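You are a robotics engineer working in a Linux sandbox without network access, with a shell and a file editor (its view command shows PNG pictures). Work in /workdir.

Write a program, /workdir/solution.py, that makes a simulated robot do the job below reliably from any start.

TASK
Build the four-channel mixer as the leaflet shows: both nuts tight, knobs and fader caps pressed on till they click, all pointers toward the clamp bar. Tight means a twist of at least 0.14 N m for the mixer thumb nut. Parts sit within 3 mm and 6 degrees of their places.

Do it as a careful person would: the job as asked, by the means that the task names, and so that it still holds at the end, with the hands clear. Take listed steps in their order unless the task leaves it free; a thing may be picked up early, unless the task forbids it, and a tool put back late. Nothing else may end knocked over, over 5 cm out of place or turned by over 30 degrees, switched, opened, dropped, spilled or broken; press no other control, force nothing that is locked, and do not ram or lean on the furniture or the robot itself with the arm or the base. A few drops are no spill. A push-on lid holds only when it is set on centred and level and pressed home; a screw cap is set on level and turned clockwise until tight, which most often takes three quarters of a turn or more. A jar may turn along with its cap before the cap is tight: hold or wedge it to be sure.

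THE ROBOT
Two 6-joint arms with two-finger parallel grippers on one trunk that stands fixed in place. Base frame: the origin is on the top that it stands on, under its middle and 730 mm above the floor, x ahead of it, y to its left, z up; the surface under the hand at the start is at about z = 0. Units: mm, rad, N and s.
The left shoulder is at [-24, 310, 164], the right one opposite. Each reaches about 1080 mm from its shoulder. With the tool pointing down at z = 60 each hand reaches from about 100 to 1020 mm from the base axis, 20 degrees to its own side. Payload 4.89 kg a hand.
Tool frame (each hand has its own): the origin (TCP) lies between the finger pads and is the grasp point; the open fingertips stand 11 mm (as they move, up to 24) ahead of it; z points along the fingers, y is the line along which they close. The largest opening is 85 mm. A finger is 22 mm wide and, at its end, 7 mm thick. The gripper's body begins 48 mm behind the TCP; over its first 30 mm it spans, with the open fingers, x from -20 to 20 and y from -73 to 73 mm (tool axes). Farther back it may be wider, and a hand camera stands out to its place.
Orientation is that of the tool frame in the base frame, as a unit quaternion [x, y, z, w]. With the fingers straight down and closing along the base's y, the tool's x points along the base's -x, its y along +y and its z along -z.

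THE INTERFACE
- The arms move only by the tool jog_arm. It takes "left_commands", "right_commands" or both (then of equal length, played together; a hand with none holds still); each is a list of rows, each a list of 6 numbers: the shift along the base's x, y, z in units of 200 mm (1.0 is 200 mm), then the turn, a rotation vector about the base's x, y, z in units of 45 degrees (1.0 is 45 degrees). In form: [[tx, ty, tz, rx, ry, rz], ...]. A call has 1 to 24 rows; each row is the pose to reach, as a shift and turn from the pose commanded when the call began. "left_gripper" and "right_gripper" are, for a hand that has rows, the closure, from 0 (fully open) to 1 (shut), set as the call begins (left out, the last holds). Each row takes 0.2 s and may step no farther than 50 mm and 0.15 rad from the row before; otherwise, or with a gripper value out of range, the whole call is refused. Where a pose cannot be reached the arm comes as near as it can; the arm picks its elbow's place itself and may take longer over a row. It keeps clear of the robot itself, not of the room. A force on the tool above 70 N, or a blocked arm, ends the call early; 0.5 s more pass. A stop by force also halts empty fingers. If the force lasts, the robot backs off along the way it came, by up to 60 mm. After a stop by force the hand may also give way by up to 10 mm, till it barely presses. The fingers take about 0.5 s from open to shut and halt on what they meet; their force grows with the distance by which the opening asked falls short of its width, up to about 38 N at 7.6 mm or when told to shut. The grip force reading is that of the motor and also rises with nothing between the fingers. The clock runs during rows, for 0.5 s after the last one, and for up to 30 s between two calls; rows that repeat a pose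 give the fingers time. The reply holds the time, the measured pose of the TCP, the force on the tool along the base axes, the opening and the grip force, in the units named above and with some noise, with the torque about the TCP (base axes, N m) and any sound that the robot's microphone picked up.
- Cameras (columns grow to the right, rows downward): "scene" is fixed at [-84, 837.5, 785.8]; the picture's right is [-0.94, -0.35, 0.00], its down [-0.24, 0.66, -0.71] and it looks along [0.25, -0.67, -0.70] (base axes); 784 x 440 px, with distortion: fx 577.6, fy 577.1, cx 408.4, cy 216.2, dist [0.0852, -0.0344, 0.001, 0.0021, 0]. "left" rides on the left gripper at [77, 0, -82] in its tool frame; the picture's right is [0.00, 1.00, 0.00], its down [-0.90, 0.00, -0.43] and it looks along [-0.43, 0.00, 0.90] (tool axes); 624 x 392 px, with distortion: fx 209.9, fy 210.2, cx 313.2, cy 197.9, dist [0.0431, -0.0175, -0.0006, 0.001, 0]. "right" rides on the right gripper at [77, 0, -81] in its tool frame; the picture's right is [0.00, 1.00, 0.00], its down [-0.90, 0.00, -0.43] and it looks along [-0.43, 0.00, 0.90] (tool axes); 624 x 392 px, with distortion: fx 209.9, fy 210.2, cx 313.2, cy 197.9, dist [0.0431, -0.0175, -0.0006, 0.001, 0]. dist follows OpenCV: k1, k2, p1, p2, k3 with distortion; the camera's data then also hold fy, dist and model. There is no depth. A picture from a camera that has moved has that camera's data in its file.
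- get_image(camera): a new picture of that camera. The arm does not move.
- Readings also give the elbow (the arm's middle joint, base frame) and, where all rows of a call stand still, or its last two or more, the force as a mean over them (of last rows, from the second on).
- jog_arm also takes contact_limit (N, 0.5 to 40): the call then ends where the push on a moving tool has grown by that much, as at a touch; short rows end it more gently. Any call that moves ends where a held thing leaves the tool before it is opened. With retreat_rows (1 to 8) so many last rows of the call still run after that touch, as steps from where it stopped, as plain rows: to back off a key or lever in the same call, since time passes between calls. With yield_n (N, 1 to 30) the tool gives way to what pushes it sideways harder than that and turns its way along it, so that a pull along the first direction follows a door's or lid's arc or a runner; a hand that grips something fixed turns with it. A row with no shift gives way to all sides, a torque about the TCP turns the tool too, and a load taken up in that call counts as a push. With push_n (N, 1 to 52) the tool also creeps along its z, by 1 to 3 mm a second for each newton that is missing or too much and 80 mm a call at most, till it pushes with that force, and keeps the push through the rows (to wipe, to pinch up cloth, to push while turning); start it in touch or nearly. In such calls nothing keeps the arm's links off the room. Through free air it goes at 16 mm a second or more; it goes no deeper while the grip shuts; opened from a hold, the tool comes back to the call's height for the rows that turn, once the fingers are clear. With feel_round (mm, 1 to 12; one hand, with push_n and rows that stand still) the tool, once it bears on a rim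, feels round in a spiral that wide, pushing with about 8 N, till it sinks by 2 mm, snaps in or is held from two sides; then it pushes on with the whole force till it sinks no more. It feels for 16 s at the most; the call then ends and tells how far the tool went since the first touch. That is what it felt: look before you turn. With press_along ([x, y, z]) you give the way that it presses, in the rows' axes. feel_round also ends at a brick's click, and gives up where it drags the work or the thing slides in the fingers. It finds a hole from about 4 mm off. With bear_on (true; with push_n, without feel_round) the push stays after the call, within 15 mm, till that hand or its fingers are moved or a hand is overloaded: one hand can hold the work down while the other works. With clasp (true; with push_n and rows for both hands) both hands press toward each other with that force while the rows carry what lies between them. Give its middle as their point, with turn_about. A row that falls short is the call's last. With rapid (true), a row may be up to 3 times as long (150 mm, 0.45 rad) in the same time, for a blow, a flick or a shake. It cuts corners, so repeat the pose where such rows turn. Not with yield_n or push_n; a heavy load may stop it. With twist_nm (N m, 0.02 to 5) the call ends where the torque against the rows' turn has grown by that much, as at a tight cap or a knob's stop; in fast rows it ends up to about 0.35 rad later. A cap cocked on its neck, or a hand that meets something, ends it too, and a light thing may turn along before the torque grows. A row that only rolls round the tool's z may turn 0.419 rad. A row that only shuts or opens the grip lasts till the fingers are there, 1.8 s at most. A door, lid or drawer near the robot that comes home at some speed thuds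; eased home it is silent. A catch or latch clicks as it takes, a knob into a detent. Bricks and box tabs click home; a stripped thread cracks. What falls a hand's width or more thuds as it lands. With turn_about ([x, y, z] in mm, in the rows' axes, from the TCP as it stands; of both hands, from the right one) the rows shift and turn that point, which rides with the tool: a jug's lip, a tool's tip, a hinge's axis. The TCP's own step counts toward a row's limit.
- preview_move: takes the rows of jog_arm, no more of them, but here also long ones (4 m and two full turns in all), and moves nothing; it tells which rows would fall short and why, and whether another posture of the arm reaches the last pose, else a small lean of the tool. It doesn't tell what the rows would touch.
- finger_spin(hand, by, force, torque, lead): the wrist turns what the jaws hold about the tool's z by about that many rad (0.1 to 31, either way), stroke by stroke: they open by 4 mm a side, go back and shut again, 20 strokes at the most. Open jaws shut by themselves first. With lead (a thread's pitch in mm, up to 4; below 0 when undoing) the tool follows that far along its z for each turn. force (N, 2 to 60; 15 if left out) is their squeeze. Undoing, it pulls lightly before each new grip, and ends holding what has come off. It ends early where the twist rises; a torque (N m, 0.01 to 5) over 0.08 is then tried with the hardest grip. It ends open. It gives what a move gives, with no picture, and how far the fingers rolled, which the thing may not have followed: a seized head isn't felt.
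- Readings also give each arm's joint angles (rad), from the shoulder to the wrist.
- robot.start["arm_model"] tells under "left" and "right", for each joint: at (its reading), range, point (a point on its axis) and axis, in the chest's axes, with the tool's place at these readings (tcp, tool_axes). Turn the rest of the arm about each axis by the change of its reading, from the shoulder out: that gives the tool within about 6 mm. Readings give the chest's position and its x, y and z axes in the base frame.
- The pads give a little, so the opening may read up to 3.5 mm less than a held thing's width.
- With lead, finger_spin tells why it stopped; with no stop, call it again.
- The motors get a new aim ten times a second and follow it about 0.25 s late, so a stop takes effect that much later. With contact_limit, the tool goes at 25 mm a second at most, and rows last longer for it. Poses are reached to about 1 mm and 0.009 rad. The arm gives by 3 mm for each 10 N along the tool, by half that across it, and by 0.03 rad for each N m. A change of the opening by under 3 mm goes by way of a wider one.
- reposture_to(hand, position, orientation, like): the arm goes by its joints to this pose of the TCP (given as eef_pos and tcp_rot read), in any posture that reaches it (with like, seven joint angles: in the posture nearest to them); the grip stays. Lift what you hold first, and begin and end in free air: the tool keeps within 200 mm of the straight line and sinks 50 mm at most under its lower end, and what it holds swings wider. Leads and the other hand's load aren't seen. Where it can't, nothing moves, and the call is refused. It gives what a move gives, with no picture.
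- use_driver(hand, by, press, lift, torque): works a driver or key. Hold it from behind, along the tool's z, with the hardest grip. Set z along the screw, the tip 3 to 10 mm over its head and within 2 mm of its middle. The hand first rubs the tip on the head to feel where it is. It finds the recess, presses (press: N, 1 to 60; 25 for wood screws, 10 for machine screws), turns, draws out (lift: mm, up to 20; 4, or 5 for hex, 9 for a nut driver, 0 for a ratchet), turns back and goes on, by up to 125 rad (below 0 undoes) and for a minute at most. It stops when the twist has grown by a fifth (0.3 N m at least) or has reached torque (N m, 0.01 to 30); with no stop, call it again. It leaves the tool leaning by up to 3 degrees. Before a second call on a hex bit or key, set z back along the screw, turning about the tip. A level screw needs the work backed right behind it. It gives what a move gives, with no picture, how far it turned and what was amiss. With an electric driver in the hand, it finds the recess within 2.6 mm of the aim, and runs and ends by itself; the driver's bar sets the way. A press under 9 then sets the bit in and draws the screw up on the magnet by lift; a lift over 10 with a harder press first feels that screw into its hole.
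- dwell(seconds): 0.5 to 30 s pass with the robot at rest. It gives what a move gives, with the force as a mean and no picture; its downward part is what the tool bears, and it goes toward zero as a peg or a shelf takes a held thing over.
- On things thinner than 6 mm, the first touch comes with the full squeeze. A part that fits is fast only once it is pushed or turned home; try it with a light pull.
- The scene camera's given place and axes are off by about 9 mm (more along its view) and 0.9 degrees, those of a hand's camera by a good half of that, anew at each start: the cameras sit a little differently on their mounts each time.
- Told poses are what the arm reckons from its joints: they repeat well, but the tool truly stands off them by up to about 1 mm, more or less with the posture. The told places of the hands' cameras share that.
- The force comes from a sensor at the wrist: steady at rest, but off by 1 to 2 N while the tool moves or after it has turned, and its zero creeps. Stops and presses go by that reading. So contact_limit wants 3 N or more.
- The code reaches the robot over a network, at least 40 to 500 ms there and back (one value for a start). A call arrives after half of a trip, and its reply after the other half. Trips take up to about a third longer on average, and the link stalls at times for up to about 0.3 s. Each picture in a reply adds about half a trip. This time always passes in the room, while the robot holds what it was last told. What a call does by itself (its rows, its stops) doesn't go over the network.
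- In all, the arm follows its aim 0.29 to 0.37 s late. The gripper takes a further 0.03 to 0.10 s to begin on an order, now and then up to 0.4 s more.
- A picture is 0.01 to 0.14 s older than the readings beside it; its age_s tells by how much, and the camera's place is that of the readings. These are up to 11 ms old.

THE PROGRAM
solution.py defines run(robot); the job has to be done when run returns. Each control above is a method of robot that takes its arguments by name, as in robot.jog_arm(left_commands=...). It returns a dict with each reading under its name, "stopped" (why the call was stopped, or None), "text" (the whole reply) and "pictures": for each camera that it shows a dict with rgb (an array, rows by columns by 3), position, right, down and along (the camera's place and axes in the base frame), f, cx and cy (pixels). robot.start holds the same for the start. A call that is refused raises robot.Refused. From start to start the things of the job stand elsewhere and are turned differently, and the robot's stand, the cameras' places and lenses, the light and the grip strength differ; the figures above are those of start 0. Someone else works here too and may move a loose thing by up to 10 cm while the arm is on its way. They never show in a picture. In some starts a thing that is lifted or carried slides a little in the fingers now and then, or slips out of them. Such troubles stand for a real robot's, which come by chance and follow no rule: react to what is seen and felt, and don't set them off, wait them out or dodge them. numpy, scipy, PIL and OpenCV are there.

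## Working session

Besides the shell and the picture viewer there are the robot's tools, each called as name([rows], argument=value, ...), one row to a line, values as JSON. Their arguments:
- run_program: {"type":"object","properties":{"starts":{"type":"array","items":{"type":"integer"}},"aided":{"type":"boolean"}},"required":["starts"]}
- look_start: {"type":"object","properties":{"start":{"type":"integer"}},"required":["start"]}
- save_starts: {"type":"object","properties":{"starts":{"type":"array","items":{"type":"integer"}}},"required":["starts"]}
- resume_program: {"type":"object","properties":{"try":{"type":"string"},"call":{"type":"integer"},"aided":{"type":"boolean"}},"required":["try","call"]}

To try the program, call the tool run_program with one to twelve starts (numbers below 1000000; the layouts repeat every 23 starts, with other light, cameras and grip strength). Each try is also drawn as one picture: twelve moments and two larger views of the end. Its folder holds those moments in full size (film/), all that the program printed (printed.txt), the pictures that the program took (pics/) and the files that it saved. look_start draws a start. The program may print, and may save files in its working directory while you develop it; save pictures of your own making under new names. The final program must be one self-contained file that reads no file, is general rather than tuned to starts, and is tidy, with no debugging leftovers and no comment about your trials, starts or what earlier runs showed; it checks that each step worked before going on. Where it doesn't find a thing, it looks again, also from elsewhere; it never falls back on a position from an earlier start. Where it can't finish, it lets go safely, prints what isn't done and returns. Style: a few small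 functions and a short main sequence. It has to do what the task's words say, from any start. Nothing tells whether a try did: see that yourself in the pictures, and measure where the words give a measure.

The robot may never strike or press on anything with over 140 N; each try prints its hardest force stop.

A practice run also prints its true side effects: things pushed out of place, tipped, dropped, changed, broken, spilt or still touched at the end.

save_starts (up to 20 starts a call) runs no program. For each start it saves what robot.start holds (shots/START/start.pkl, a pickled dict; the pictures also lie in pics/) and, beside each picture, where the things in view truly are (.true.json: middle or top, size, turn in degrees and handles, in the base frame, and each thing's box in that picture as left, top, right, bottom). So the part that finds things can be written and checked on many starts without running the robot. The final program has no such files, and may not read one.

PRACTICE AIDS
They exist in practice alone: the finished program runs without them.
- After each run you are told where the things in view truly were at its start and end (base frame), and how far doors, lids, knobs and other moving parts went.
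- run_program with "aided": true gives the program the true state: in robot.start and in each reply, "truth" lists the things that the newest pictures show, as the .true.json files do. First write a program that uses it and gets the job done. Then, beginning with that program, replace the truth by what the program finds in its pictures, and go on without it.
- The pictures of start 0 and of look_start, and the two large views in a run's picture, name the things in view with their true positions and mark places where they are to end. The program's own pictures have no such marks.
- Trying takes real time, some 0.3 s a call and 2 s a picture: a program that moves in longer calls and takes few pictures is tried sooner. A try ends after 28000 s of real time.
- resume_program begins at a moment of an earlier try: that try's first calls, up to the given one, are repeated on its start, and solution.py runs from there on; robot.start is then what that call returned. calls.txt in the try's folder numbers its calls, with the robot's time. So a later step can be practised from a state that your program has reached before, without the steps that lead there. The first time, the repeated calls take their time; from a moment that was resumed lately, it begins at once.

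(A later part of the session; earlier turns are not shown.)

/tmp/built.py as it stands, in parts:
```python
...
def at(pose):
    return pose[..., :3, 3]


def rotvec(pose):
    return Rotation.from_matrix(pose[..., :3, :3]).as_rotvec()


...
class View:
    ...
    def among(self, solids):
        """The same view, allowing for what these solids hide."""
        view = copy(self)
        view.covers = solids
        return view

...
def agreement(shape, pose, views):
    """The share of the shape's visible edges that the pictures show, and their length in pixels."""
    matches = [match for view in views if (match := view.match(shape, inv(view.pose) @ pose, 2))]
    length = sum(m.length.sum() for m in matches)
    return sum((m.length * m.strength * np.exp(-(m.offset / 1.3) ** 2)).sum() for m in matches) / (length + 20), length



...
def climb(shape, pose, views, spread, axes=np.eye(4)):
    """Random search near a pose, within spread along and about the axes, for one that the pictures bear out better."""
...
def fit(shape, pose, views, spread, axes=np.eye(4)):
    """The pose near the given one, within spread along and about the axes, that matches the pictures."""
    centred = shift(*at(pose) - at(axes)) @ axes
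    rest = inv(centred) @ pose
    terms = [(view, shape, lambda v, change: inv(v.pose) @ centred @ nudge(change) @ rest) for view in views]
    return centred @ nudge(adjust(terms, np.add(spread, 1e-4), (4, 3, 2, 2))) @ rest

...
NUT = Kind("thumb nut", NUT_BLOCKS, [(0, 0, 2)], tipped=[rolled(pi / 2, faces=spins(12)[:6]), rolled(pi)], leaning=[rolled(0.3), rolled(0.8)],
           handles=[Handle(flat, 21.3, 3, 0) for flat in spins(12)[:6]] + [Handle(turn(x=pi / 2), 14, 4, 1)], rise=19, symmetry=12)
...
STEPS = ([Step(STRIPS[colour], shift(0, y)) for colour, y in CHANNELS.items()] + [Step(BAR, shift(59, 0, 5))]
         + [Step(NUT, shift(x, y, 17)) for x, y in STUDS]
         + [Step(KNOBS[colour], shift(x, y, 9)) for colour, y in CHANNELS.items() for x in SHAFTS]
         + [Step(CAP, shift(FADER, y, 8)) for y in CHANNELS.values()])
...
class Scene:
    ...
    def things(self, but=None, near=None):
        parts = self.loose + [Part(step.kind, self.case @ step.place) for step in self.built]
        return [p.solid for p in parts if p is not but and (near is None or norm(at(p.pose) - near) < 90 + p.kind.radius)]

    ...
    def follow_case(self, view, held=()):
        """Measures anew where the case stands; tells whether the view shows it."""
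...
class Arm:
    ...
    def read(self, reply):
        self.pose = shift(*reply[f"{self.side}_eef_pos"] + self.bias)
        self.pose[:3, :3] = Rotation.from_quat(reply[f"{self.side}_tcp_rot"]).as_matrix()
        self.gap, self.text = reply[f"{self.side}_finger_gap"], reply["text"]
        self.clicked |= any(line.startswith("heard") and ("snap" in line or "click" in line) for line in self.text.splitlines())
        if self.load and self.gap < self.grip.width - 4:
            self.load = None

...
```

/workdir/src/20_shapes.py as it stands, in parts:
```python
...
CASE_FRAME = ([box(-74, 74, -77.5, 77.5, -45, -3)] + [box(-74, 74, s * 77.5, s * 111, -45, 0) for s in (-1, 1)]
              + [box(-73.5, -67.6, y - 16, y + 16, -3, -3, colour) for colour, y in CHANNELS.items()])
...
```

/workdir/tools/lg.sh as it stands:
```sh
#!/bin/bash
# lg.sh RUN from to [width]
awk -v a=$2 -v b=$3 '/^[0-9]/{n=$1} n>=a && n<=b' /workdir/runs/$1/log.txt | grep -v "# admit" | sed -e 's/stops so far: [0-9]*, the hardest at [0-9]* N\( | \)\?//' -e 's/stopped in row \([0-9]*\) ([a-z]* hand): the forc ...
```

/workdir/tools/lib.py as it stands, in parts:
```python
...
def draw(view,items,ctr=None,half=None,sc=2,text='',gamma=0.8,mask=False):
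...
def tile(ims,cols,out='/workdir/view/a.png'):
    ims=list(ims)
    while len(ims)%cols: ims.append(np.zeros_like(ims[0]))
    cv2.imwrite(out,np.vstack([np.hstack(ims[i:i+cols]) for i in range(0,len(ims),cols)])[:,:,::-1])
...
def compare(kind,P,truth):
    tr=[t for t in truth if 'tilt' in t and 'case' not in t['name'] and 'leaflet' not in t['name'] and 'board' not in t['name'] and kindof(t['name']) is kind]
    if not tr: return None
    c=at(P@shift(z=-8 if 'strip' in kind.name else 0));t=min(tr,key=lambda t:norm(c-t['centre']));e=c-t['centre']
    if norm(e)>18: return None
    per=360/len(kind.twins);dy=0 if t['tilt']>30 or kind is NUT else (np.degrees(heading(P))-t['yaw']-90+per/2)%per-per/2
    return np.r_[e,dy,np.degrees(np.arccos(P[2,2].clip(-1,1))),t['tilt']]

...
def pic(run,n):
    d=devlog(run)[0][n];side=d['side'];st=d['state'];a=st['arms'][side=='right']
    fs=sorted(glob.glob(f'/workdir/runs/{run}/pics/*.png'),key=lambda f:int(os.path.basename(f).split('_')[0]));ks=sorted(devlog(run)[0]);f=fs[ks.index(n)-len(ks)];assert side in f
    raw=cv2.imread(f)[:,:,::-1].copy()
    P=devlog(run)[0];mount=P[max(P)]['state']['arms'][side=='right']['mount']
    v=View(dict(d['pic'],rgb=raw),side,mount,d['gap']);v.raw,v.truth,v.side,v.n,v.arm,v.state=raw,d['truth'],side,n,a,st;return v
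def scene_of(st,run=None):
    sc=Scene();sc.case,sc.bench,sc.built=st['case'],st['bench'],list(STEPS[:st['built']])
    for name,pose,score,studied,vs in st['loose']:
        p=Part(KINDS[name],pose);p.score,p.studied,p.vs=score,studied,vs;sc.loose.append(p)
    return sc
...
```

```bash
cd /workdir; tools/lg.sh 018_start7 161 225 220 | grep -v "let_go\|fetch OK\|screw_on g="
```

```text
161 PIC right 
   # follow_case True 294.2 32.8 0.48 
   # sits_right OK E(1.0 1.0 -0.1 y7.5 T0) 
   # build_in OK 
=== STEP 6 thumb nut call 161 t 365.9
   # plan thumb nut [483.5 -95.8 7.0 y166 t0] s0.52 E(-0.5 -0.8 -0.0 y-8.4 T0) right w21.3 o33.3 c2.1 [483.3 -95.8 31.0 y16 t15] -> [298.1 -150.1 16.1 y97 t0] (4s cpu)
162 373s r fetch>come_down>go g=33.3 n=6 [482.5 -96.5 66.6 y16 t15] gap 33.6 F [-0.8, 0.0, 1.3] Tz 0.04 
163 PIC right fetch>come_down
   # review thumb nut [483.5 -95.8 7.0 y166 t0] s0.52 E(-0.5 -0.8 -0.0 y-8.4 T0) -> True missing [] 
164 375s r fetch>come_down n=2 [486.3 -94.9 53.6 y21 t15] gap 33.6 F [-0.4, 0.1, 1.0] Tz 0.05 
165 377s r fetch cl=8 n=2 [486.2 -94.9 31.3 y21 t15] gap 33.6 F [0.2, 0.3, 0.1] Tz 0.01 
166 379s r fetch g=0.0 n=1 [486.2 -94.9 31.2 y22 t15] gap 22.1 F [-0.1, 0.2, 0.1] Tz 0.01 
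167 380s r fetch n=2 [486.3 -94.5 66.6 y22 t15] gap 22.1 F [0.3, 0.0, -0.6] Tz -0.01 
168 384s r set_down>go n=13 [298.2 -149.8 60.0 y-53 t15] gap 22.1 F [0.5, -0.2, -2.5] Tz -0.08 
169 PIC right set_down
   # measure_hold True [ 6.08  0.14 23.22] [-0.  0. -0.] [298.7 -149.7 36.0 y97 t0] E(1.7 -0.7 -0.0 y-2.3 T1) 
170 386s r set_down cl=4 n=2 [298.8 -149.5 40.0 y-53 t15] gap 22.1 F [-1.0, -0.2, 0.7] Tz 0.03 CONTACT r2
   # plan thumb nut [298.7 -149.7 16.1 y97 t0] s1.00 E(1.7 -0.7 -19.9 y-2.3 T1) right w21.3 o33.3 c0.4 [298.7 -149.7 37.8 y-53 t0] -> place 
173 391s r fetch>come_down>go g=33.3 n=2 [298.3 -150.5 74.0 y-53 t0] gap 34.0 F [-0.1, -0.1, 0.1] Tz 0.0 
174 PIC right fetch>come_down
   # review thumb nut [298.7 -149.7 16.1 y97 t0] s1.00 E(1.7 -0.7 0.1 y-2.3 T0) -> True missing [] 
175 393s r fetch>come_down n=2 [298.7 -148.7 59.3 y-64 t0] gap 34.0 F [0.1, 0.1, 0.4] Tz 0.01 
176 395s r fetch cl=8 n=2 [298.1 -148.6 37.8 y-64 t0] gap 34.0 F [-0.5, -0.6, 0.0] Tz -0.03 
177 396s r fetch g=0.0 n=1 [298.1 -148.6 37.9 y-64 t0] gap 21.2 F [-0.3, -0.2, 0.5] Tz -0.02 
178 397s r fetch n=2 [298.1 -148.8 73.9 y-64 t0] gap 21.2 F [0.0, 0.3, -1.0] Tz -0.03 
179 400s r line_up>go n=9 [352.3 129.8 111.3 y-60 t0] gap 21.2 F [-0.4, -0.6, 0.0] Tz -0.02 
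180 PIC right line_up
   # measure_hold True [-0.95  0.17 21.72] [-0.  0.  0.] [353.1 129.5 89.6 y90 t0] E(1.1 0.5 0.6 y-13.5 T0) 
   # follow_case True 295.5 32.3 0.16 
181 402s r line_up n=1 [353.8 129.1 107.1 y-60 t0] gap 21.2 F [-0.5, -0.3, -0.2] Tz 0.0 
   # line_up [353.7 129.5 92.7 y-60 t0] 
182 404s r screw_on>lower cl=4 n=2 [353.1 129.5 97.4 y-60 t0] gap 21.2 F [-0.3, 0.6, 1.0] Tz -0.03 CONTACT r2
183 405s r screw_on>lower cl=4 n=2 [353.1 129.5 97.4 y-60 t0] gap 21.2 F [0.0, 0.6, 0.5] Tz -0.02 CONTACT r2
184 413s r screw_on>feel_in push_n=8 feel_round=3 n=2 [354.3 128.9 96.3 y-60 t1] gap 21.2 F [0.4, -0.5, 0.9] Tz 0.02 the right: [1.1, -0.2, -1.1] | stopped in row 2 (right hand): it sank and bears again, or is held from 
185 416s r screw_on push_n=5 n=7 [355.1 129.0 96.2 y-108 t1] gap 21.2 F [-0.3, -1.9, 3.4] Tz -0.03 
209 560s r screw_on hand=right by=4 force=20 torque=0.24 lead=0.8 [354.6 127.5 88.6 y80 t0] gap 32.3 F [-0.3, 0.6, 5.0] Tz 0.14 fingers rolled: 3.997 | strokes: 5
210 587s r screw_on hand=right by=4 force=20 torque=0.24 lead=0.8 [355.0 128.4 88.8 y28 t0] gap 32.8 F [0.1, 0.6, 2.8] Tz 0.08 fingers rolled: 3.997 | strokes: 4
211 624s r screw_on hand=right by=4 force=20 torque=0.24 lead=0.8 [354.7 127.8 88.6 y93 t0] gap 33.6 F [0.0, 0.7, 5.4] Tz 0.15 fingers rolled: 2.95 | strokes: 5 | stopped: the twist at the wrist rose to the torque asked 
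   # screw_on OK 
214 PIC right 
   # follow_case True 294.8 33.2 0.02 
   # sits_right FAILED E(-0.2 1.5 -0.0 y8.0 T0) 
   # build_in FAILED 
215 631s r find>go>go g=0.0 n=11 [329.9 -367.7 249.5 y0 t0] gap 0.0 F [0.2, 0.9, 1.9] Tz 0.06 
216 632s l find>go g=0.0 n=5 [318.8 261.2 199.4 y-0 t15] gap 0.0 F [-1.1, 0.3, -0.5] Tz 0.01 
217 PIC left find
218 643s l find>go g=0.0 n=5 [189.4 110.1 189.8 y0 t15] gap 0.0 F [-0.9, -0.3, -0.6] Tz 0.0 
219 PIC left find
220 658s l find>go>go g=0.0 n=8 [330.0 432.5 250.4 y-0 t0] gap 0.0 F [-0.4, -0.2, -0.3] Tz -0.03 
221 661s r find>go g=0.0 n=8 [430.0 -37.8 189.5 y0 t0] gap 0.0 F [-0.3, 0.9, 1.7] Tz 0.05 
222 PIC right find
223 682s r find>go g=0.0 n=6 [190.0 -130.5 190.7 y0 t15] gap 0.0 F [0.7, 0.6, 2.3] Tz 0.08 
224 PIC right find
225 701s r find>go>go g=0.0 n=7 [329.4 -368.0 249.4 y0 t0] gap 0.0 F [0.2, 0.9, 1.9] Tz 0.04 
```

```bash
cd /workdir; cat > /tmp/t1.py <<'E'
exec(open('/workdir/tools/lib.py').read())
ims=[]
for run in ['018_start7','018_start0','018_start16']:
    L=open(f'runs/{run}/log.txt').read().split('\n')
    n=0
    for l in L:
        if l[:1].isdigit(): n=int(l.split()[0])
        if '# sits_right' in l:
            v=pic(run,n);sc=scene_of(v.state);step=STEPS[len(sc.built)];kind=step.kind
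            if kind.radius>20: continue
            sc.follow_case(v,[(sc.case@step.place,kind.shape.solids)])
            place=sc.case@step.place
            views=[v.among([(sc.case,CASE_FRAME[:3])]+sc.things(near=at(place)))]
            spread=np.array([0.3,0.3,2,0,0,kind.level[5]*(kind is not NUT)])
            pose=fit(kind.shape,climb(kind.sketch,place,views,spread),views,spread)
            e=compare(kind,pose,v.truth);e0=compare(kind,place,v.truth)
            print(run,n,kind.name,'%.2f %.2f'%(agreement(kind.shape,pose,views)[0],agreement(kind.shape,place,views)[0]),at(pose)-at(place),np.degrees(rotvec(pose@inv(place)))[2].round(1),None if e is None else e[:4].round(1),None if e0 is None else e0[3].round(1))
            if kind is NUT or len(ims)<12: ims.append(draw(v,[(kind.shape,pose)],at(place),40,4,text=f'{run} {n}'))
tile(ims[:12],4)
E
python /tmp/t1.py
```

```text
018_start7 161 thumb nut 0.77 0.59 [ 1.05 -0.03 -0.74] -0.0 [ 2.1  1.  -0.8  0. ] 0.0
018_start7 214 thumb nut 0.65 0.47 [ 0.59  1.57 -2.99] -0.0 [ 0.4  3.1 -3.   0. ] 0.0
018_start0 174 thumb nut 0.76 0.32 [ 1.42 -0.05 -0.15] -0.0 [ 0.4  0.1 -0.4  0. ] 0.0
018_start0 212 thumb nut 0.70 0.48 [ 0.3   1.19 -2.32] -0.0 [-0.4  1.5 -2.3  0. ] 0.0
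018_start0 237 red knob 0.74 0.69 [ 0.04 -0.1   0.92] -1.8 [ 0.4 -0.7  0.9  1. ] 2.8
018_start0 250 red knob 0.65 0.63 [0.03 0.43 0.99] 0.0 [-0.1 -0.2  1.1 -0.4] -0.4
018_start0 264 yellow knob 0.77 0.75 [0.14 0.01 0.28] 0.4 [1.1 0.3 0.2 1.1] 0.8
018_start0 277 yellow knob 0.68 0.67 [ 0.45 -0.32  1.28] -1.3 [ 0.6 -0.6  1.3 -0.5] 0.8
018_start0 301 green knob 0.71 0.65 [-0.02  0.26  0.23] 3.6 [ 0.7 -0.3  0.1  0.4] -3.2
018_start0 325 green knob 0.73 0.72 [-0.54  0.17  1.35] 2.6 [ 0.1 -0.1  1.3  0.4] -2.2
018_start0 350 blue knob 0.72 0.58 [-0.18 -0.51  0.62] 2.5 [0.5 0.1 0.5 0.4] -2.1
018_start0 393 blue knob 0.73 0.65 [ 0.14 -0.13  0.88] -1.6 [-0.1 -0.7  0.8  0.4] 2.0
018_start0 418 fader cap 0.71 0.68 [-0.76  0.28 -1.22] -0.2 None None
018_start0 441 fader cap 0.70 0.66 [ 0.21 -0.19 -0.13] 1.4 [ 1.   0.2 -0.   1.2] -0.1
018_start0 466 fader cap 0.74 0.69 [ 0.   -0.05  0.1 ] 2.7 None None
018_start0 493 fader cap 0.70 0.68 [-0.04  0.17  0.19] -1.0 None None
018_start16 207 thumb nut 0.74 0.29 [ 1.35 -0.69  0.4 ] -0.0 [0.1 0.4 0.2 0. ] 0.0
018_start16 245 thumb nut 0.72 0.28 [ 1.37 -0.62  0.29] -0.0 [-0.4  0.1  0.2  0. ] 0.0
018_start16 272 red knob 0.69 0.48 [0.59 0.53 1.19] -2.4 [-0.4 -0.6  1.1  0.7] 3.1
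018_start16 296 red knob 0.70 0.68 [-0.73  0.32  1.11] 0.9 [-0.5 -0.2  1.1 -0.1] -1.0
018_start16 323 yellow knob 0.63 0.53 [-0.54 -0.39 -0.  ] 0.6 [-1.5 -0.2 -0.1  1.6] 1.0
018_start16 338 yellow knob 0.63 0.58 [ 0.05 -0.25  0.53] 1.1 [-0.8 -0.3  0.5  1.2] 0.1
018_start16 352 green knob 0.66 0.62 [-0.12 -0.04 -0.54] 0.8 [ 0.   0.  -0.6 -0.2] -1.0
018_start16 377 green knob 0.68 0.63 [-0.28 -0.1  -0.35] -0.1 [-0.3  0.  -0.4 -1.1] -1.0
018_start16 401 blue knob 0.68 0.67 [ 0.17 -0.19 -0.34] 1.0 [ 0.2 -0.1 -0.4 -1. ] -2.0
018_start16 425 blue knob 0.70 0.69 [-0.05 -0.34  0.5 ] 1.8 [-0.2  0.2  0.5  0.9] -0.9
018_start16 451 fader cap 0.65 0.57 [-0.12 -0.25 -0.42] 2.1 None None
018_start16 465 fader cap 0.65 0.61 [-0.03 -0.17  0.35] 1.4 [-1.  -0.3  0.4  0.4] -0.9
018_start16 492 fader cap 0.65 0.59 [ 0.37  0.55 -0.81] 1.1 None None
018_start16 517 fader cap 0.67 0.58 [ 0.12 -0.3  -0.67] 2.5 None None
```

View /workdir/view/a.png

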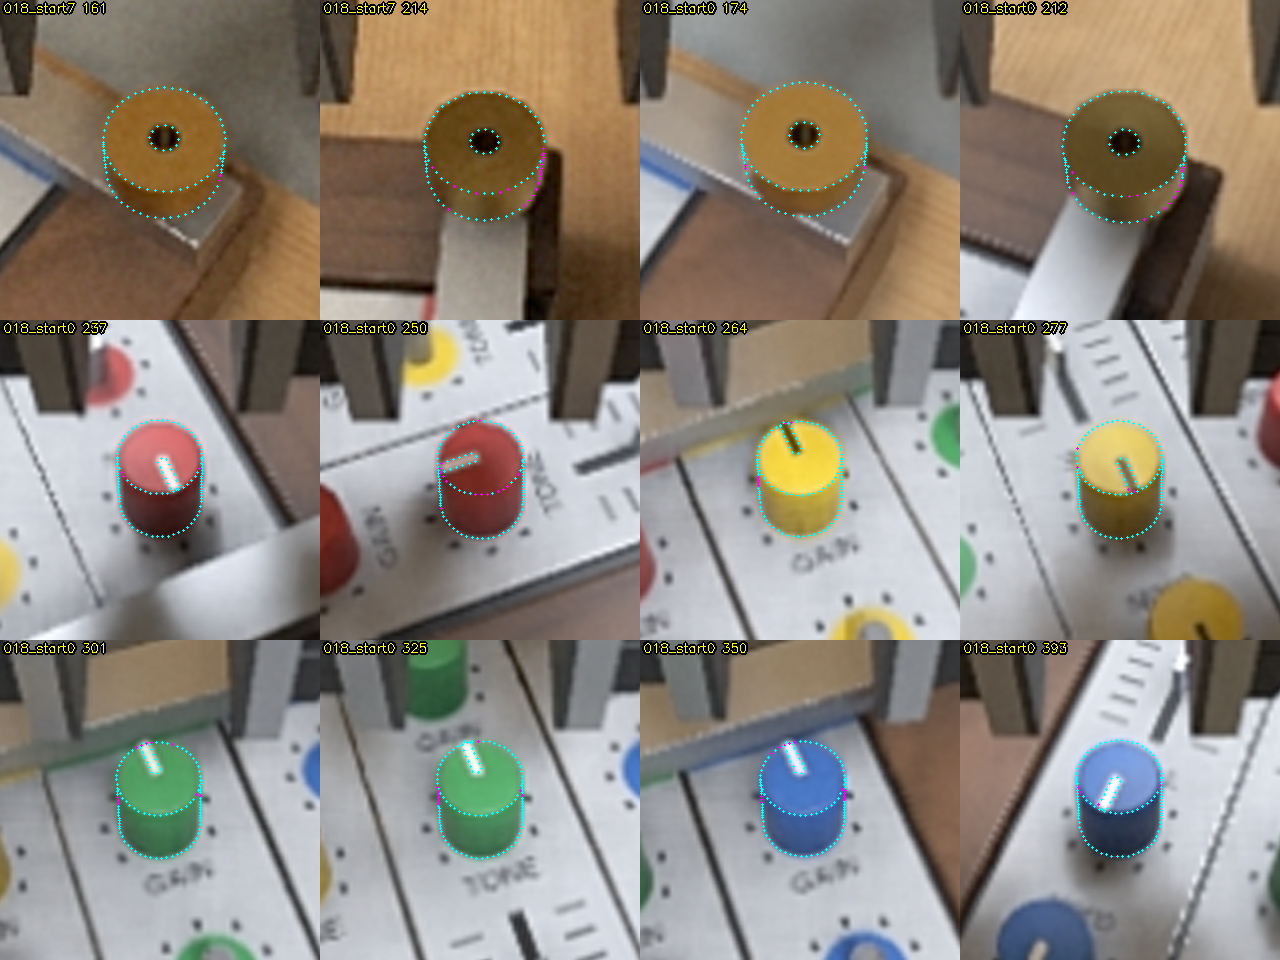

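```bash
cd /workdir; for r in 0 16; do grep -h "STEP\|measure_hold\|sits_right\|# plan\|press_on" runs/018_start$r/log.txt | sed -n '/STEP 7/,/STEP 15/p' | grep -v "press_on OK" | sed -e 's/stopped in row.*/CONTACT/' -e 's/contact_limit/cl/' | cut -c1-150; done
```

```text
=== STEP 7 red knob call 212 t 504.2
   # plan red knob [95.1 -293.1 8.5 y-111 t0] s0.68 E(far) right w15.2 o27.2 c1.9 [94.8 -281.1 29.0 y92 t45] -> [127.3 79.3 8.1 y-165 t0] (4s cpu)
   # measure_hold True [-5.96  0.15 22.94] [ 0.  -0.  -2.1] [127.9 79.6 28.2 y-164 t2] E(0.9 0.6 1.2 y-2.7 T0) 
   # plan red knob [127.9 79.6 8.1 y-164 t2] s1.00 E(0.9 0.6 -18.9 y-2.7 T0) right w15.2 o27.2 c0.5 [128.2 79.1 31.1 y-6 t2] -> place 
   # measure_hold True [-0.41  0.36 22.94] [ 0.   0.  -2.4] [325.0 89.8 83.1 y2 t0] E(-1.0 -0.2 0.1 y3.3 T0) 
233 545s r press_on>lower cl=4 n=2 [326.0 89.8 95.4 y155 t0] gap 15.2 F [-0.7, 0.3, 0.0] Tz -0.01 CONTACT
234 547s r press_on>lower cl=4 n=2 [325.3 89.7 85.8 y155 t0] gap 15.2 F [-0.3, 0.6, -0.6] Tz 0.03 heard: snap | CONTACT
   # sits_right OK E(0.4 -0.6 0.0 y2.8 T0) 
=== STEP 8 red knob call 237 t 549.2
   # plan red knob [402.9 -378.9 8.5 y65 t0] s0.65 E(-0.1 0.1 -0.5 y0.9 T0) right w15.2 o27.2 c1.1 [402.9 -378.9 31.4 y-48 t0] -> place 
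   # measure_hold True [-0.85  0.47 22.94] [-0.   0.   1.6] [293.1 89.1 83.1 y-2 t0] E(0.1 -0.9 0.1 y-0.7 T1) 
247 567s r press_on>lower cl=4 n=2 [293.1 89.7 85.8 y-111 t0] gap 15.2 F [-0.1, -1.0, 2.3] Tz 0.01 heard: snap
   # sits_right OK E(-0.1 -0.6 0.1 y-0.4 T0) 
=== STEP 9 yellow knob call 250 t 569.8
   # plan yellow knob [71.4 -143.2 8.5 y12 t0] s0.69 E(far) right w15.2 o27.2 c0.8 [71.4 -143.2 31.4 y-11 t0] -> place 
   # measure_hold True [ 0.48  0.07 22.94] [-0.  -0.  -0.5] [325.8 51.6 83.3 y-0 t0] E(0.8 -0.4 1.3 y-0.1 T0) 
260 586s r press_on>lower cl=4 n=2 [326.4 51.0 95.5 y-24 t0] gap 15.2 F [-1.0, 1.7, -0.1] Tz -0.02 CONTACT
261 588s r press_on>lower cl=4 n=2 [326.5 51.3 86.8 y-24 t0] gap 15.2 F [-0.2, 1.5, 0.2] Tz 0.01 heard: snap | CONTACT
   # sits_right OK E(0.9 0.3 -0.0 y0.8 T0) 
=== STEP 10 yellow knob call 264 t 590.1
   # plan yellow knob [312.3 -195.5 17.5 y-153 t0] s0.59 E(0.3 -1.5 -0.5 y-4.2 T0) right w15.2 o27.2 c0.6 [312.3 -195.5 40.4 y4 t0] -> place 
   # measure_hold True [-1.2   0.28 22.94] [0.  0.  0.2] [291.7 51.9 83.0 y-0 t0] E(-1.3 -0.1 0.0 y0.8 T0) 
274 608s r press_on>lower cl=4 n=2 [293.1 51.6 86.0 y157 t0] gap 15.2 F [-0.5, -0.1, 0.8] Tz 0.01 heard: snap | CONTACT
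   # sits_right OK E(0.1 -0.3 0.0 y0.8 T0) 
=== STEP 11 green knob call 277 t 611.1
   # plan green knob [468.0 -29.8 8.5 y35 t0] s0.62 E(-1.0 0.2 -0.5 y2.2 T0) right w15.2 o27.2 c1.2 [463.0 -26.6 30.7 y-32 t15] -> [273.5 -157.0 17.8 
   # measure_hold True [-0.23  0.47 22.94] [ 0.   0.  -1.5] [273.5 -157.7 37.8 y17 t0] E(1.5 -0.7 -0.2 y-1.4 T0) 
   # plan green knob [273.5 -157.7 17.8 y17 t0] s1.00 E(1.5 -0.7 -20.2 y-1.4 T0) right w15.2 o27.2 c0.4 [273.6 -157.5 40.7 y-6 t0] -> place 
   # measure_hold True [-0.76  0.28 22.94] [-0.  -0.   4.2] [325.3 13.1 82.7 y-4 t0] E(0.3 0.1 0.7 y-3.1 T0) 
298 649s r press_on>lower cl=4 n=2 [325.1 14.0 86.3 y-18 t0] gap 15.2 F [0.4, 0.0, 0.5] Tz 0.02 heard: snap | CONTACT
   # sits_right OK E(0.7 -0.5 -0.1 y-3.2 T0) 
=== STEP 12 green knob call 301 t 651.2
   # plan green knob [406.3 -304.0 8.5 y-4 t0] s0.58 E(0.3 0.0 -0.5 y-2.8 T0) right w15.2 o27.2 c2.0 [406.3 -304.0 35.9 y-26 t0] -> [337.5 -175.9 17.9
   # measure_hold True [-0.55  0.25 27.44] [-0.  -0.   0.9] [337.7 -176.1 38.3 y-1 t0] E(0.7 -0.1 0.3 y-2.2 T0) 
   # plan green knob [337.7 -176.1 17.9 y-1 t0] s1.00 E(0.7 -0.1 -20.1 y-2.2 T0) right w15.2 o27.2 c0.3 [337.7 -176.1 40.9 y-24 t0] -> place 
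   # measure_hold True [ 0.16  0.32 22.94] [-0.  -0.   3.8] [293.3 14.0 83.0 y-4 t0] E(1.3 -0.0 -0.0 y-2.7 T1) 
322 684s r press_on>lower cl=4 n=2 [293.2 13.8 86.2 y-19 t0] gap 15.2 F [-0.4, 0.7, 0.3] Tz 0.01 heard: snap | CONTACT
   # sits_right OK E(0.6 -0.2 -0.0 y-2.2 T0) 
=== STEP 13 blue knob call 325 t 686.9
   # plan blue knob [454.0 -266.2 8.5 y96 t0] s0.64 E(0.0 0.8 -0.5 y0.8 T0) right w15.2 o27.2 c0.6 [454.0 -266.2 31.4 y-17 t0] -> [301.3 -195.3 17.9 y
   # measure_hold True [-0.47  0.3  22.94] [-0.  -0.   1.5] [300.9 -194.2 37.8 y133 t0] E(0.9 0.8 -0.2 y-2.6 T0) 
   # plan blue knob [300.9 -194.2 17.9 y133 t0] s1.00 E(0.9 0.8 -20.1 y-2.6 T0) right w15.2 o27.2 c0.5 [300.9 -194.3 40.8 y111 t0] -> place 
   # measure_hold True [ 1.29  0.28 22.94] [-0.  -0.   2.1] [324.8 -23.4 83.6 y-2 t0] E(-0.2 0.6 1.6 y-2.7 T0) 
346 724s r press_on>lower cl=4 n=2 [326.2 -24.9 90.3 y-21 t0] gap 15.2 F [-0.1, 0.2, -1.0] Tz -0.01 CONTACT
347 726s r press_on>lower cl=4 n=2 [326.3 -25.0 87.3 y-21 t0] gap 15.2 F [-1.0, 0.0, -2.5] Tz 0.03 heard: snap | CONTACT
   # sits_right OK E(0.6 0.6 -0.2 y-2.1 T0) 
=== STEP 14 blue knob call 350 t 728.5
   # plan blue knob [171.1 -17.9 7.8 y161 t90] s0.65 E(0.1 0.1 -0.2 y0.0 T90) right w15.2 o27.2 c1.2 [168.1 -18.1 30.8 y-176 t0] -> [314.9 -162.6 17.4
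   # measure_hold True [ 2.17  0.21 22.94] [ 0.   0.  -0.8] [313.9 -162.7 37.5 y158 t90] E(-0.1 -0.7 -0.5 y0.0 T90) 
   # plan blue knob [314.5 -162.1 16.8 y157 t90] s0.69 E(-0.5 -0.1 -0.2 y0.0 T90) right w15.2 o27.2 c2.2 [301.5 -161.9 39.3 y-1 t30] -> [325.8 -244.1 
   # measure_hold True [-1.13  0.32 25.94] [ 0.  -0.  -3.3] [326.3 -242.9 36.4 y-133 t3] E(-0.7 0.1 -1.6 y-3.4 T1) 
   # plan blue knob [326.3 -242.9 18.0 y-133 t3] s1.00 E(-0.7 0.1 -20.0 y-3.4 T1) right w15.2 o27.2 c0.5 [327.4 -243.4 40.9 y69 t3] -> place 
   # measure_hold True [-1.03  0.33 22.94] [-0.   0.  -1.9] [290.9 -25.4 83.0 y2 t0] E(-0.1 -0.4 0.0 y1.8 T1) 
390 810s r press_on>lower cl=4 n=2 [292.3 -24.3 85.7 y-159 t0] gap 15.2 F [-3.3, -0.8, -1.8] Tz -0.01 heard: snap | CONTACT
   # sits_right OK E(-0.3 -0.5 -0.1 y2.0 T0) 
=== STEP 15 fader cap call 393 t 812.9
=== STEP 7 red knob call 245 t 620.9
   # plan red knob [163.9 -216.7 8.5 y-102 t0] s0.69 E(-1.1 0.3 -0.5 y0.0 T0) right w15.2 o27.2 c1.0 [165.6 -214.2 31.4 y56 t15] -> [161.6 -175.5 8.3 
   # measure_hold True [-3.42 -0.21 22.94] [0.  0.  2.3] [161.8 -175.3 27.8 y-122 t1] E(-0.2 -0.3 -0.2 y0.0 T0) 
   # plan red knob [161.8 -175.3 8.3 y-122 t1] s1.00 E(-0.2 -0.3 -19.7 y0.0 T0) right w15.2 o27.2 c0.4 [161.6 -175.1 31.3 y36 t1] -> place 
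   # measure_hold True [-2.21  0.12 22.94] [-0.   0.  -2.5] [322.6 38.8 82.8 y3 t1] E(-2.4 0.8 -2.2 y4.0 T1) 
266 660s r press_on>lower cl=4 n=2 [326.1 36.9 93.6 y155 t0] gap 15.1 F [0.3, -0.3, 1.8] Tz 0.01 CONTACT
267 661s r press_on>lower cl=4 n=2 [326.1 37.1 93.6 y155 t0] gap 15.1 F [0.4, 0.5, 0.4] Tz 0.0 CONTACT
268 663s r press_on push_n=20 n=4 [327.0 37.2 91.2 y155 t0] gap 15.1 F [-2.8, -1.6, 16.7] Tz 0.01 
269 671s r press_on>feel_in push_n=22 feel_round=3 n=2 [322.6 39.3 81.9 y155 t2] gap 15.1 F [0.1, -0.4, 0.2] Tz 0.01 the right tool went since the fir
   # sits_right OK E(-1.0 -1.1 -0.0 y3.1 T0) 
=== STEP 8 red knob call 272 t 673.7
   # plan red knob [230.6 -407.2 17.5 y-98 t0] s0.64 E(-0.4 -0.2 -0.5 y-1.1 T0) right w15.2 o27.2 c1.6 [236.4 -405.7 39.7 y-166 t15] -> [253.5 -229.7 
   # measure_hold True [-0.22 -0.07 22.94] [-0.   0.   0.9] [253.0 -229.5 37.5 y-31 t0] E(-0.0 -0.5 0.5 y-1.1 T0) 
   # plan red knob [253.0 -229.5 17.6 y-31 t0] s1.00 E(-0.0 -0.5 -19.4 y-1.1 T0) right w15.2 o27.2 c0.4 [252.8 -229.5 40.5 y-54 t0] -> place 
   # measure_hold True [-0.32 -0.19 22.94] [-0. -0.  3.] [289.5 37.7 82.6 y-3 t0] E(0.5 -0.3 -0.4 y-2.0 T1) 
293 716s r press_on>lower cl=4 n=2 [291.2 38.5 85.7 y-20 t0] gap 15.1 F [1.3, -0.1, 0.5] Tz 0.0 heard: snap | CONTACT
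   # sits_right OK E(0.2 -0.6 0.0 y-1.0 T0) 
=== STEP 9 yellow knob call 296 t 718.5
   # plan yellow knob [429.5 -12.8 8.5 y-145 t0] s0.67 E(-1.5 0.2 -0.5 y1.0 T0) right w15.2 o27.2 c1.3 [430.8 -18.6 30.7 y103 t15] -> [151.6 119.0 8.1
   # measure_hold True [-0.69 -0.1  22.94] [-0.   0.  -2.2] [150.9 119.1 28.3 y-103 t1] E(-1.1 0.1 0.3 y0.9 T0) 
   # plan yellow knob [150.9 119.1 8.1 y-103 t1] s1.00 E(-1.1 0.1 -19.9 y0.9 T0) right w15.2 o27.2 c0.5 [150.7 118.9 31.0 y99 t1] -> place 
   # measure_hold True [-0.75 -0.09 22.94] [-0.   0.  -1.8] [322.5 -0.1 83.0 y2 t0] E(-1.5 -0.1 -0.0 y1.1 T1) 
317 762s r press_on>lower cl=4 n=2 [325.7 1.3 96.0 y-159 t0] gap 15.1 F [1.0, -0.1, 0.5] Tz 0.0 CONTACT
318 763s r press_on>lower cl=4 n=2 [323.9 -0.2 88.8 y-159 t0] gap 15.1 F [0.4, 0.4, -0.1] Tz -0.02 CONTACT
319 764s r press_on>lower cl=4 n=2 [324.5 -0.0 86.5 y-159 t0] gap 15.1 F [-1.9, -0.2, 2.3] Tz 0.02 
320 766s r press_on push_n=20 n=4 [324.4 0.3 85.4 y-159 t0] gap 15.1 F [-5.9, -3.9, 19.0] Tz 0.01 heard: snap
   # sits_right OK E(-1.0 0.2 -0.1 y1.0 T0) 
=== STEP 10 yellow knob call 323 t 770.1
   # plan yellow knob [446.3 -141.7 8.5 y124 t0] s0.63 E(-0.7 0.3 -0.5 y2.3 T0) right w15.2 o27.2 c1.0 [446.3 -141.7 31.4 y-33 t0] -> place 
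   # measure_hold True [-0.8  -0.12 22.94] [-0.   0.  -1.5] [290.2 0.3 83.2 y1 t0] E(-0.8 -0.7 0.2 y0.4 T0) 
334 794s r press_on>lower cl=4 n=2 [292.0 -0.1 94.4 y-159 t0] gap 15.1 F [-1.0, 1.0, -0.9] Tz -0.01 CONTACT
335 796s r press_on>lower cl=4 n=2 [291.9 0.0 86.0 y-159 t1] gap 15.1 F [-1.0, -0.2, -1.7] Tz 0.01 heard: snap | CONTACT
   # sits_right OK E(-0.8 -0.0 0.0 y0.1 T0) 
=== STEP 11 green knob call 338 t 799.0
   # plan green knob [130.6 -41.2 8.5 y-150 t0] s0.64 E(-1.4 -0.2 -0.5 y0.9 T0) right w15.2 o27.2 c0.5 [130.6 -41.2 31.4 y-173 t0] -> place 
   # measure_hold True [-0.5  -0.08 22.94] [-0.  -0.   2.3] [325.1 -37.9 82.7 y-2 t0] E(0.1 0.1 -0.3 y-1.1 T0) 
349 822s r press_on>lower cl=4 n=2 [323.8 -37.7 85.8 y-20 t0] gap 15.1 F [0.8, 1.3, -1.1] Tz 0.01 heard: snap | CONTACT
   # sits_right OK E(0.1 0.1 -0.1 y-1.0 T0) 
=== STEP 12 green knob call 352 t 824.5
   # plan green knob [405.8 -176.7 8.5 y74 t0] s0.62 E(-1.2 0.3 -0.5 y-1.9 T0) right w15.2 o27.2 c0.8 [411.8 -176.0 31.4 y7 t0] -> [264.9 -241.3 17.6 
   # measure_hold True [ 6.53 -0.14 22.94] [-0.  -0.   1.6] [265.3 -241.1 37.6 y59 t0] E(0.3 -0.1 -0.4 y-4.3 T0) 
   # plan green knob [265.3 -241.1 17.6 y59 t0] s1.00 E(0.3 -0.1 -20.4 y-4.3 T0) right w15.2 o27.2 c0.4 [265.3 -241.0 40.6 y36 t0] -> place 
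   # measure_hold True [-1.68 -0.19 22.94] [ 0.  -0.   0.6] [292.5 -38.7 83.0 y-1 t0] E(1.5 -0.7 -2.0 y-0.9 T1) 
373 861s r press_on>lower cl=4 n=2 [290.7 -37.8 86.9 y-22 t0] gap 15.1 F [0.6, 1.6, -0.9] Tz 0.0 CONTACT
374 863s r press_on push_n=20 n=4 [290.9 -37.5 82.8 y-22 t0] gap 15.1 F [-1.3, -3.1, 17.0] Tz 0.01 heard: snap
   # sits_right OK E(-0.1 0.1 -0.0 y-1.0 T0) 
=== STEP 13 blue knob call 377 t 866.6
   # plan blue knob [275.5 -345.0 17.5 y78 t0] s0.69 E(-0.5 0.0 -0.5 y-1.1 T0) right w15.2 o27.2 c0.9 [281.3 -343.9 39.7 y10 t15] -> [264.9 -241.3 17.
   # measure_hold True [-0.74 -0.06 22.94] [-0.  -0.  -1.3] [265.0 -241.5 37.5 y62 t0] E(0.0 -0.5 -0.5 y-0.5 T0) 
   # plan blue knob [265.0 -241.5 17.6 y62 t0] s1.00 E(0.0 -0.5 -20.4 y-0.5 T0) right w15.2 o27.2 c0.4 [265.0 -241.6 40.6 y39 t0] -> place 
   # measure_hold True [ 0.03 -0.04 22.94] [-0.  -0.   1.1] [323.8 -76.2 83.5 y-1 t0] E(-0.2 -0.2 0.5 y-1.7 T1) 
398 903s r press_on>lower cl=4 n=2 [324.1 -75.8 86.5 y-21 t0] gap 15.1 F [0.3, -0.4, 0.0] Tz 0.01 heard: snap | CONTACT
   # sits_right OK E(0.0 0.1 -0.1 y-2.0 T0) 
=== STEP 14 blue knob call 401 t 906.5
   # plan blue knob [272.6 -476.4 8.5 y-32 t0] s0.63 E(-0.4 0.6 -0.5 y-1.9 T0) right w15.2 o27.2 c0.9 [278.5 -477.3 30.7 y-9 t15] -> [253.5 -229.7 17.
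   # measure_hold True [-0.14 -0.04 22.94] [-0.  -0.  -0.3] [253.1 -230.1 37.2 y-29 t0] E(0.1 -0.1 0.2 y0.6 T0) 
   # plan blue knob [253.1 -230.1 17.6 y-29 t0] s1.00 E(0.1 -0.1 -19.4 y0.6 T0) right w15.2 o27.2 c0.4 [253.2 -230.1 40.5 y-7 t0] -> place 
   # measure_hold True [-0.24  0.08 22.94] [-0.  -0.   0.3] [291.3 -76.0 83.4 y-0 t0] E(0.3 0.0 -0.6 y-0.4 T0) 
422 942s r press_on>lower cl=4 n=2 [291.3 -75.7 85.5 y23 t0] gap 15.1 F [-0.7, 1.1, 0.5] Tz 0.0 heard: snap
   # sits_right OK E(-0.2 0.6 -0.0 y-0.9 T0) 
=== STEP 15 fader cap call 425 t 945.7
```

```bash
cd /workdir; for r in 0 16; do grep -h "STEP\|measure_hold\|sits_right\|press_on\|# line_up" runs/018_start$r/log.txt | sed -n '/STEP 15/,$p' | grep -v "press_on OK" | sed -e 's/stopped in row.*/CONTACT/' -e 's/contact_limit/cl/' -e 's/stops so far.*N//' | cut -c1-150; done; tools/lg.sh 018_start0 419 424 400
```

```text
=== STEP 15 fader cap call 393 t 812.9
   # measure_hold True [ 5.56  0.26 22.99] [ 0.  -0.   0.2] [315.0 -162.4 36.4 y-86 t0] E(-0.0 -0.4 0.4 y0.5 T1) 
   # measure_hold True [-0.47  0.77 22.99] [ 0.   0.  -0.1] [255.9 88.2 81.2 y-0 t0] E(far) 
   # line_up [257.8 90.1 85.2 y180 t0] 
414 848s r press_on>lower cl=4 n=2 [258.6 89.8 86.0 y180 t0] gap 12.1 F [-0.7, 0.4, 0.6] Tz 0.01 CONTACT
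415 850s r press_on push_n=20 n=4 [258.3 90.0 84.8 y180 t0] gap 12.1 F [-3.2, -4.4, 17.6] Tz 0.0 heard: snap
   # sits_right OK E(far) 
=== STEP 16 fader cap call 418 t 853.0
   # measure_hold True [-6.65 -0.05 22.99] [-0.   0.  -0.3] [264.1 51.5 80.4 y-180 t0] E(1.1 -0.5 -0.6 y0.5 T0) 
   # measure_hold True [-5.23  0.07 21.28] [0.  0.  1.1] [256.6 51.7 83.2 y179 t0] E(-0.4 -0.3 1.2 y-0.3 T0) 
   # line_up [252.3 51.9 83.4 y1 t0] 
437 879s r press_on>lower cl=4 n=2 [252.2 51.7 85.3 y1 t1] gap 12.1 F [-0.2, 0.1, 1.5] Tz -0.02 TACT
438 881s r press_on push_n=20 n=4 [252.4 51.7 84.1 y0 t1] gap 12.1 F [-3.9, -4.7, 21.3] Tz -0.04 heard: snap | 
   # sits_right OK E(0.8 0.4 0.1 y-0.1 T0) 
=== STEP 17 fader cap call 441 t 884.1
   # measure_hold True [ 4.94 -0.02 22.79] [-0.   0.  -0.9] [274.1 -157.8 36.3 y30 t0] E(0.1 0.2 0.3 y0.6 T0) 
   # measure_hold True [-1.14 -0.   22.99] [0.  0.  2.5] [258.4 14.2 80.6 y-3 t0] E(far) 
   # line_up [256.5 14.2 85.0 y2 t0] 
462 916s r press_on>lower cl=4 n=2 [257.4 14.3 85.9 y2 t0] gap 12.1 F [-0.3, -0.5, 0.9] Tz 0.0 TACT
463 918s r press_on push_n=20 n=4 [256.8 14.3 84.9 y2 t0] gap 12.1 F [-3.7, -4.3, 18.4] Tz 0.0 heard: snap | 
   # sits_right OK E(far) 
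=== STEP 18 fader cap call 466 t 921.1
   # measure_hold True [-6.72 -0.01 22.99] [-0.  0. -0.] [300.5 -195.3 35.3 y144 t0] E(-0.5 0.7 0.3 y-0.0 T0) 
   # measure_hold True [-0.87  0.99 22.99] [-0.   0.  -0.7] [257.3 -25.3 81.1 y-180 t0] E(far) 
   # line_up [257.9 -23.3 85.0 y179 t0] 
489 956s r press_on>lower cl=4 n=2 [257.8 -23.7 85.9 y180 t0] gap 12.1 F [-0.3, -0.1, 1.1] Tz -0.02 TACT
490 958s r press_on push_n=20 n=4 [257.6 -23.5 84.6 y180 t0] gap 12.1 F [-6.7, -4.9, 19.7] Tz -0.02 heard: snap | 
   # sits_right OK E(far) 
=== STEP 15 fader cap call 425 t 945.7
   # measure_hold True [ 6.94 -0.11 24.29] [-0.   0.   0.9] [160.0 -175.1 26.4 y-116 t0] E(far) 
   # measure_hold True [-0.36  0.6  22.99] [0.  0.  2.1] [256.2 39.1 80.5 y178 t0] E(far) 
   # line_up [255.8 37.7 85.1 y2 t0] 
446 986s r press_on>lower cl=4 n=2 [256.2 38.4 91.3 y2 t0] gap 12.0 F [1.4, 0.9, -0.9] Tz -0.03 CONTACT
447 987s r press_on>lower cl=4 n=2 [256.1 38.1 91.2 y2 t0] gap 12.0 F [1.6, 0.5, -1.0] Tz -0.01 CONTACT
448 989s r press_on push_n=20 n=4 [256.0 37.7 84.5 y2 t0] gap 12.0 F [0.6, 0.5, 15.9] Tz 0.04 heard: snap
   # sits_right OK E(far) 
=== STEP 16 fader cap call 451 t 992.8
   # measure_hold True [-0.51  0.53 22.99] [0.  0.  1.3] [257.0 0.5 81.2 y-2 t0] E(-0.0 0.5 0.2 y-1.5 T0) 
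   # line_up [255.6 -0.7 85.1 y1 t0] 
461 1010s r press_on>lower cl=4 n=2 [256.2 -0.2 85.7 y1 t0] gap 12.0 F [0.6, -0.6, 0.8] Tz -0.01 CONTACT
462 1012s r press_on push_n=20 n=4 [256.6 0.0 84.3 y1 t0] gap 12.0 F [0.8, -2.9, 18.5] Tz 0.0 heard: snap
   # sits_right OK E(-1.0 -0.1 0.1 y-0.9 T0) 
=== STEP 17 fader cap call 465 t 1015.1
   # measure_hold True [-6.5   0.56 24.49] [0.  0.  1.3] [273.7 -206.9 35.2 y28 t1] E(far) 
   # measure_hold True [ 0.09  0.64 22.16] [-0.5  3.9  1.6] [255.9 -37.3 81.6 y-1 t4] E(far) 
   # line_up [254.5 -38.4 84.2 y2 t4] 
486 1049s r press_on>lower cl=4 n=2 [254.8 -39.3 92.8 y2 t4] gap 12.0 F [0.0, -0.6, 1.8] Tz 0.0 CONTACT
487 1051s r press_on>lower cl=4 n=2 [254.7 -38.9 92.8 y2 t4] gap 12.0 F [-0.6, 0.7, 1.0] Tz 0.0 CONTACT
488 1052s r press_on push_n=20 n=4 [254.9 -38.3 92.5 y2 t4] gap 12.0 F [-3.4, -3.2, 18.5] Tz 0.01 
489 1058s r press_on>feel_in push_n=22 feel_round=3 n=2 [253.9 -37.9 84.2 y1 t4] gap 12.0 F [-0.7, 1.2, 1.6] Tz 0.01 the right tool went since the fir
   # sits_right OK E(far) 
=== STEP 18 fader cap call 492 t 1060.8
   # measure_hold True [ 6.23  0.12 24.49] [-0.   0.  -1.2] [342.1 -281.4 36.7 y-85 t0] E(far) 
   # measure_hold True [ 0.19  0.43 22.99] [0. 0. 2.] [256.1 -75.4 81.2 y-2 t0] E(far) 
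   # line_up [256.4 -76.1 85.0 y2 t0] 
513 1096s r press_on>lower cl=4 n=2 [256.6 -76.6 86.1 y2 t0] gap 12.0 F [-0.5, 0.6, 0.1] Tz 0.0 CONTACT
514 1098s r press_on push_n=20 n=4 [256.5 -76.0 84.9 y2 t0] gap 12.0 F [-4.7, 0.5, 18.8] Tz 0.0 heard: snap
   # sits_right OK E(far) 
419 857s r fetch>come_down>go g=24.0 n=10 [447.7 -80.5 65.7 y63 t0] gap 23.5 F [-1.3, 4.0, 0.6] Tz -0.02 
420 PIC right fetch>come_down
   # review fader cap [447.3 -80.2 7.0 y-117 t0] s0.59 E(-0.7 -0.2 0.0 y2.0 T0) -> True missing [] 
421 858s r fetch>come_down n=1 [449.4 -80.0 52.2 y62 t0] gap 23.5 F [-1.8, 3.8, 0.6] Tz -0.03 
422 860s r fetch cl=8 n=2 [449.0 -79.9 29.5 y62 t0] gap 23.5 F [0.3, 0.1, 0.0] Tz 0.0 
423 861s r fetch g=0.0 n=1 [449.0 -79.2 32.8 y62 t0] gap 12.1 F [-1.5, 1.0, 7.6] Tz -0.02 stopped in row 1 (right hand): the force on the tool passed its limit at 70 N (the readings are from after the stop)
424 862s r fetch>let_go g=24.0 n=2 [449.3 -80.3 30.3 y62 t0] gap 24.0 F [0.3, 0.5, -0.1] Tz -0.02 
```

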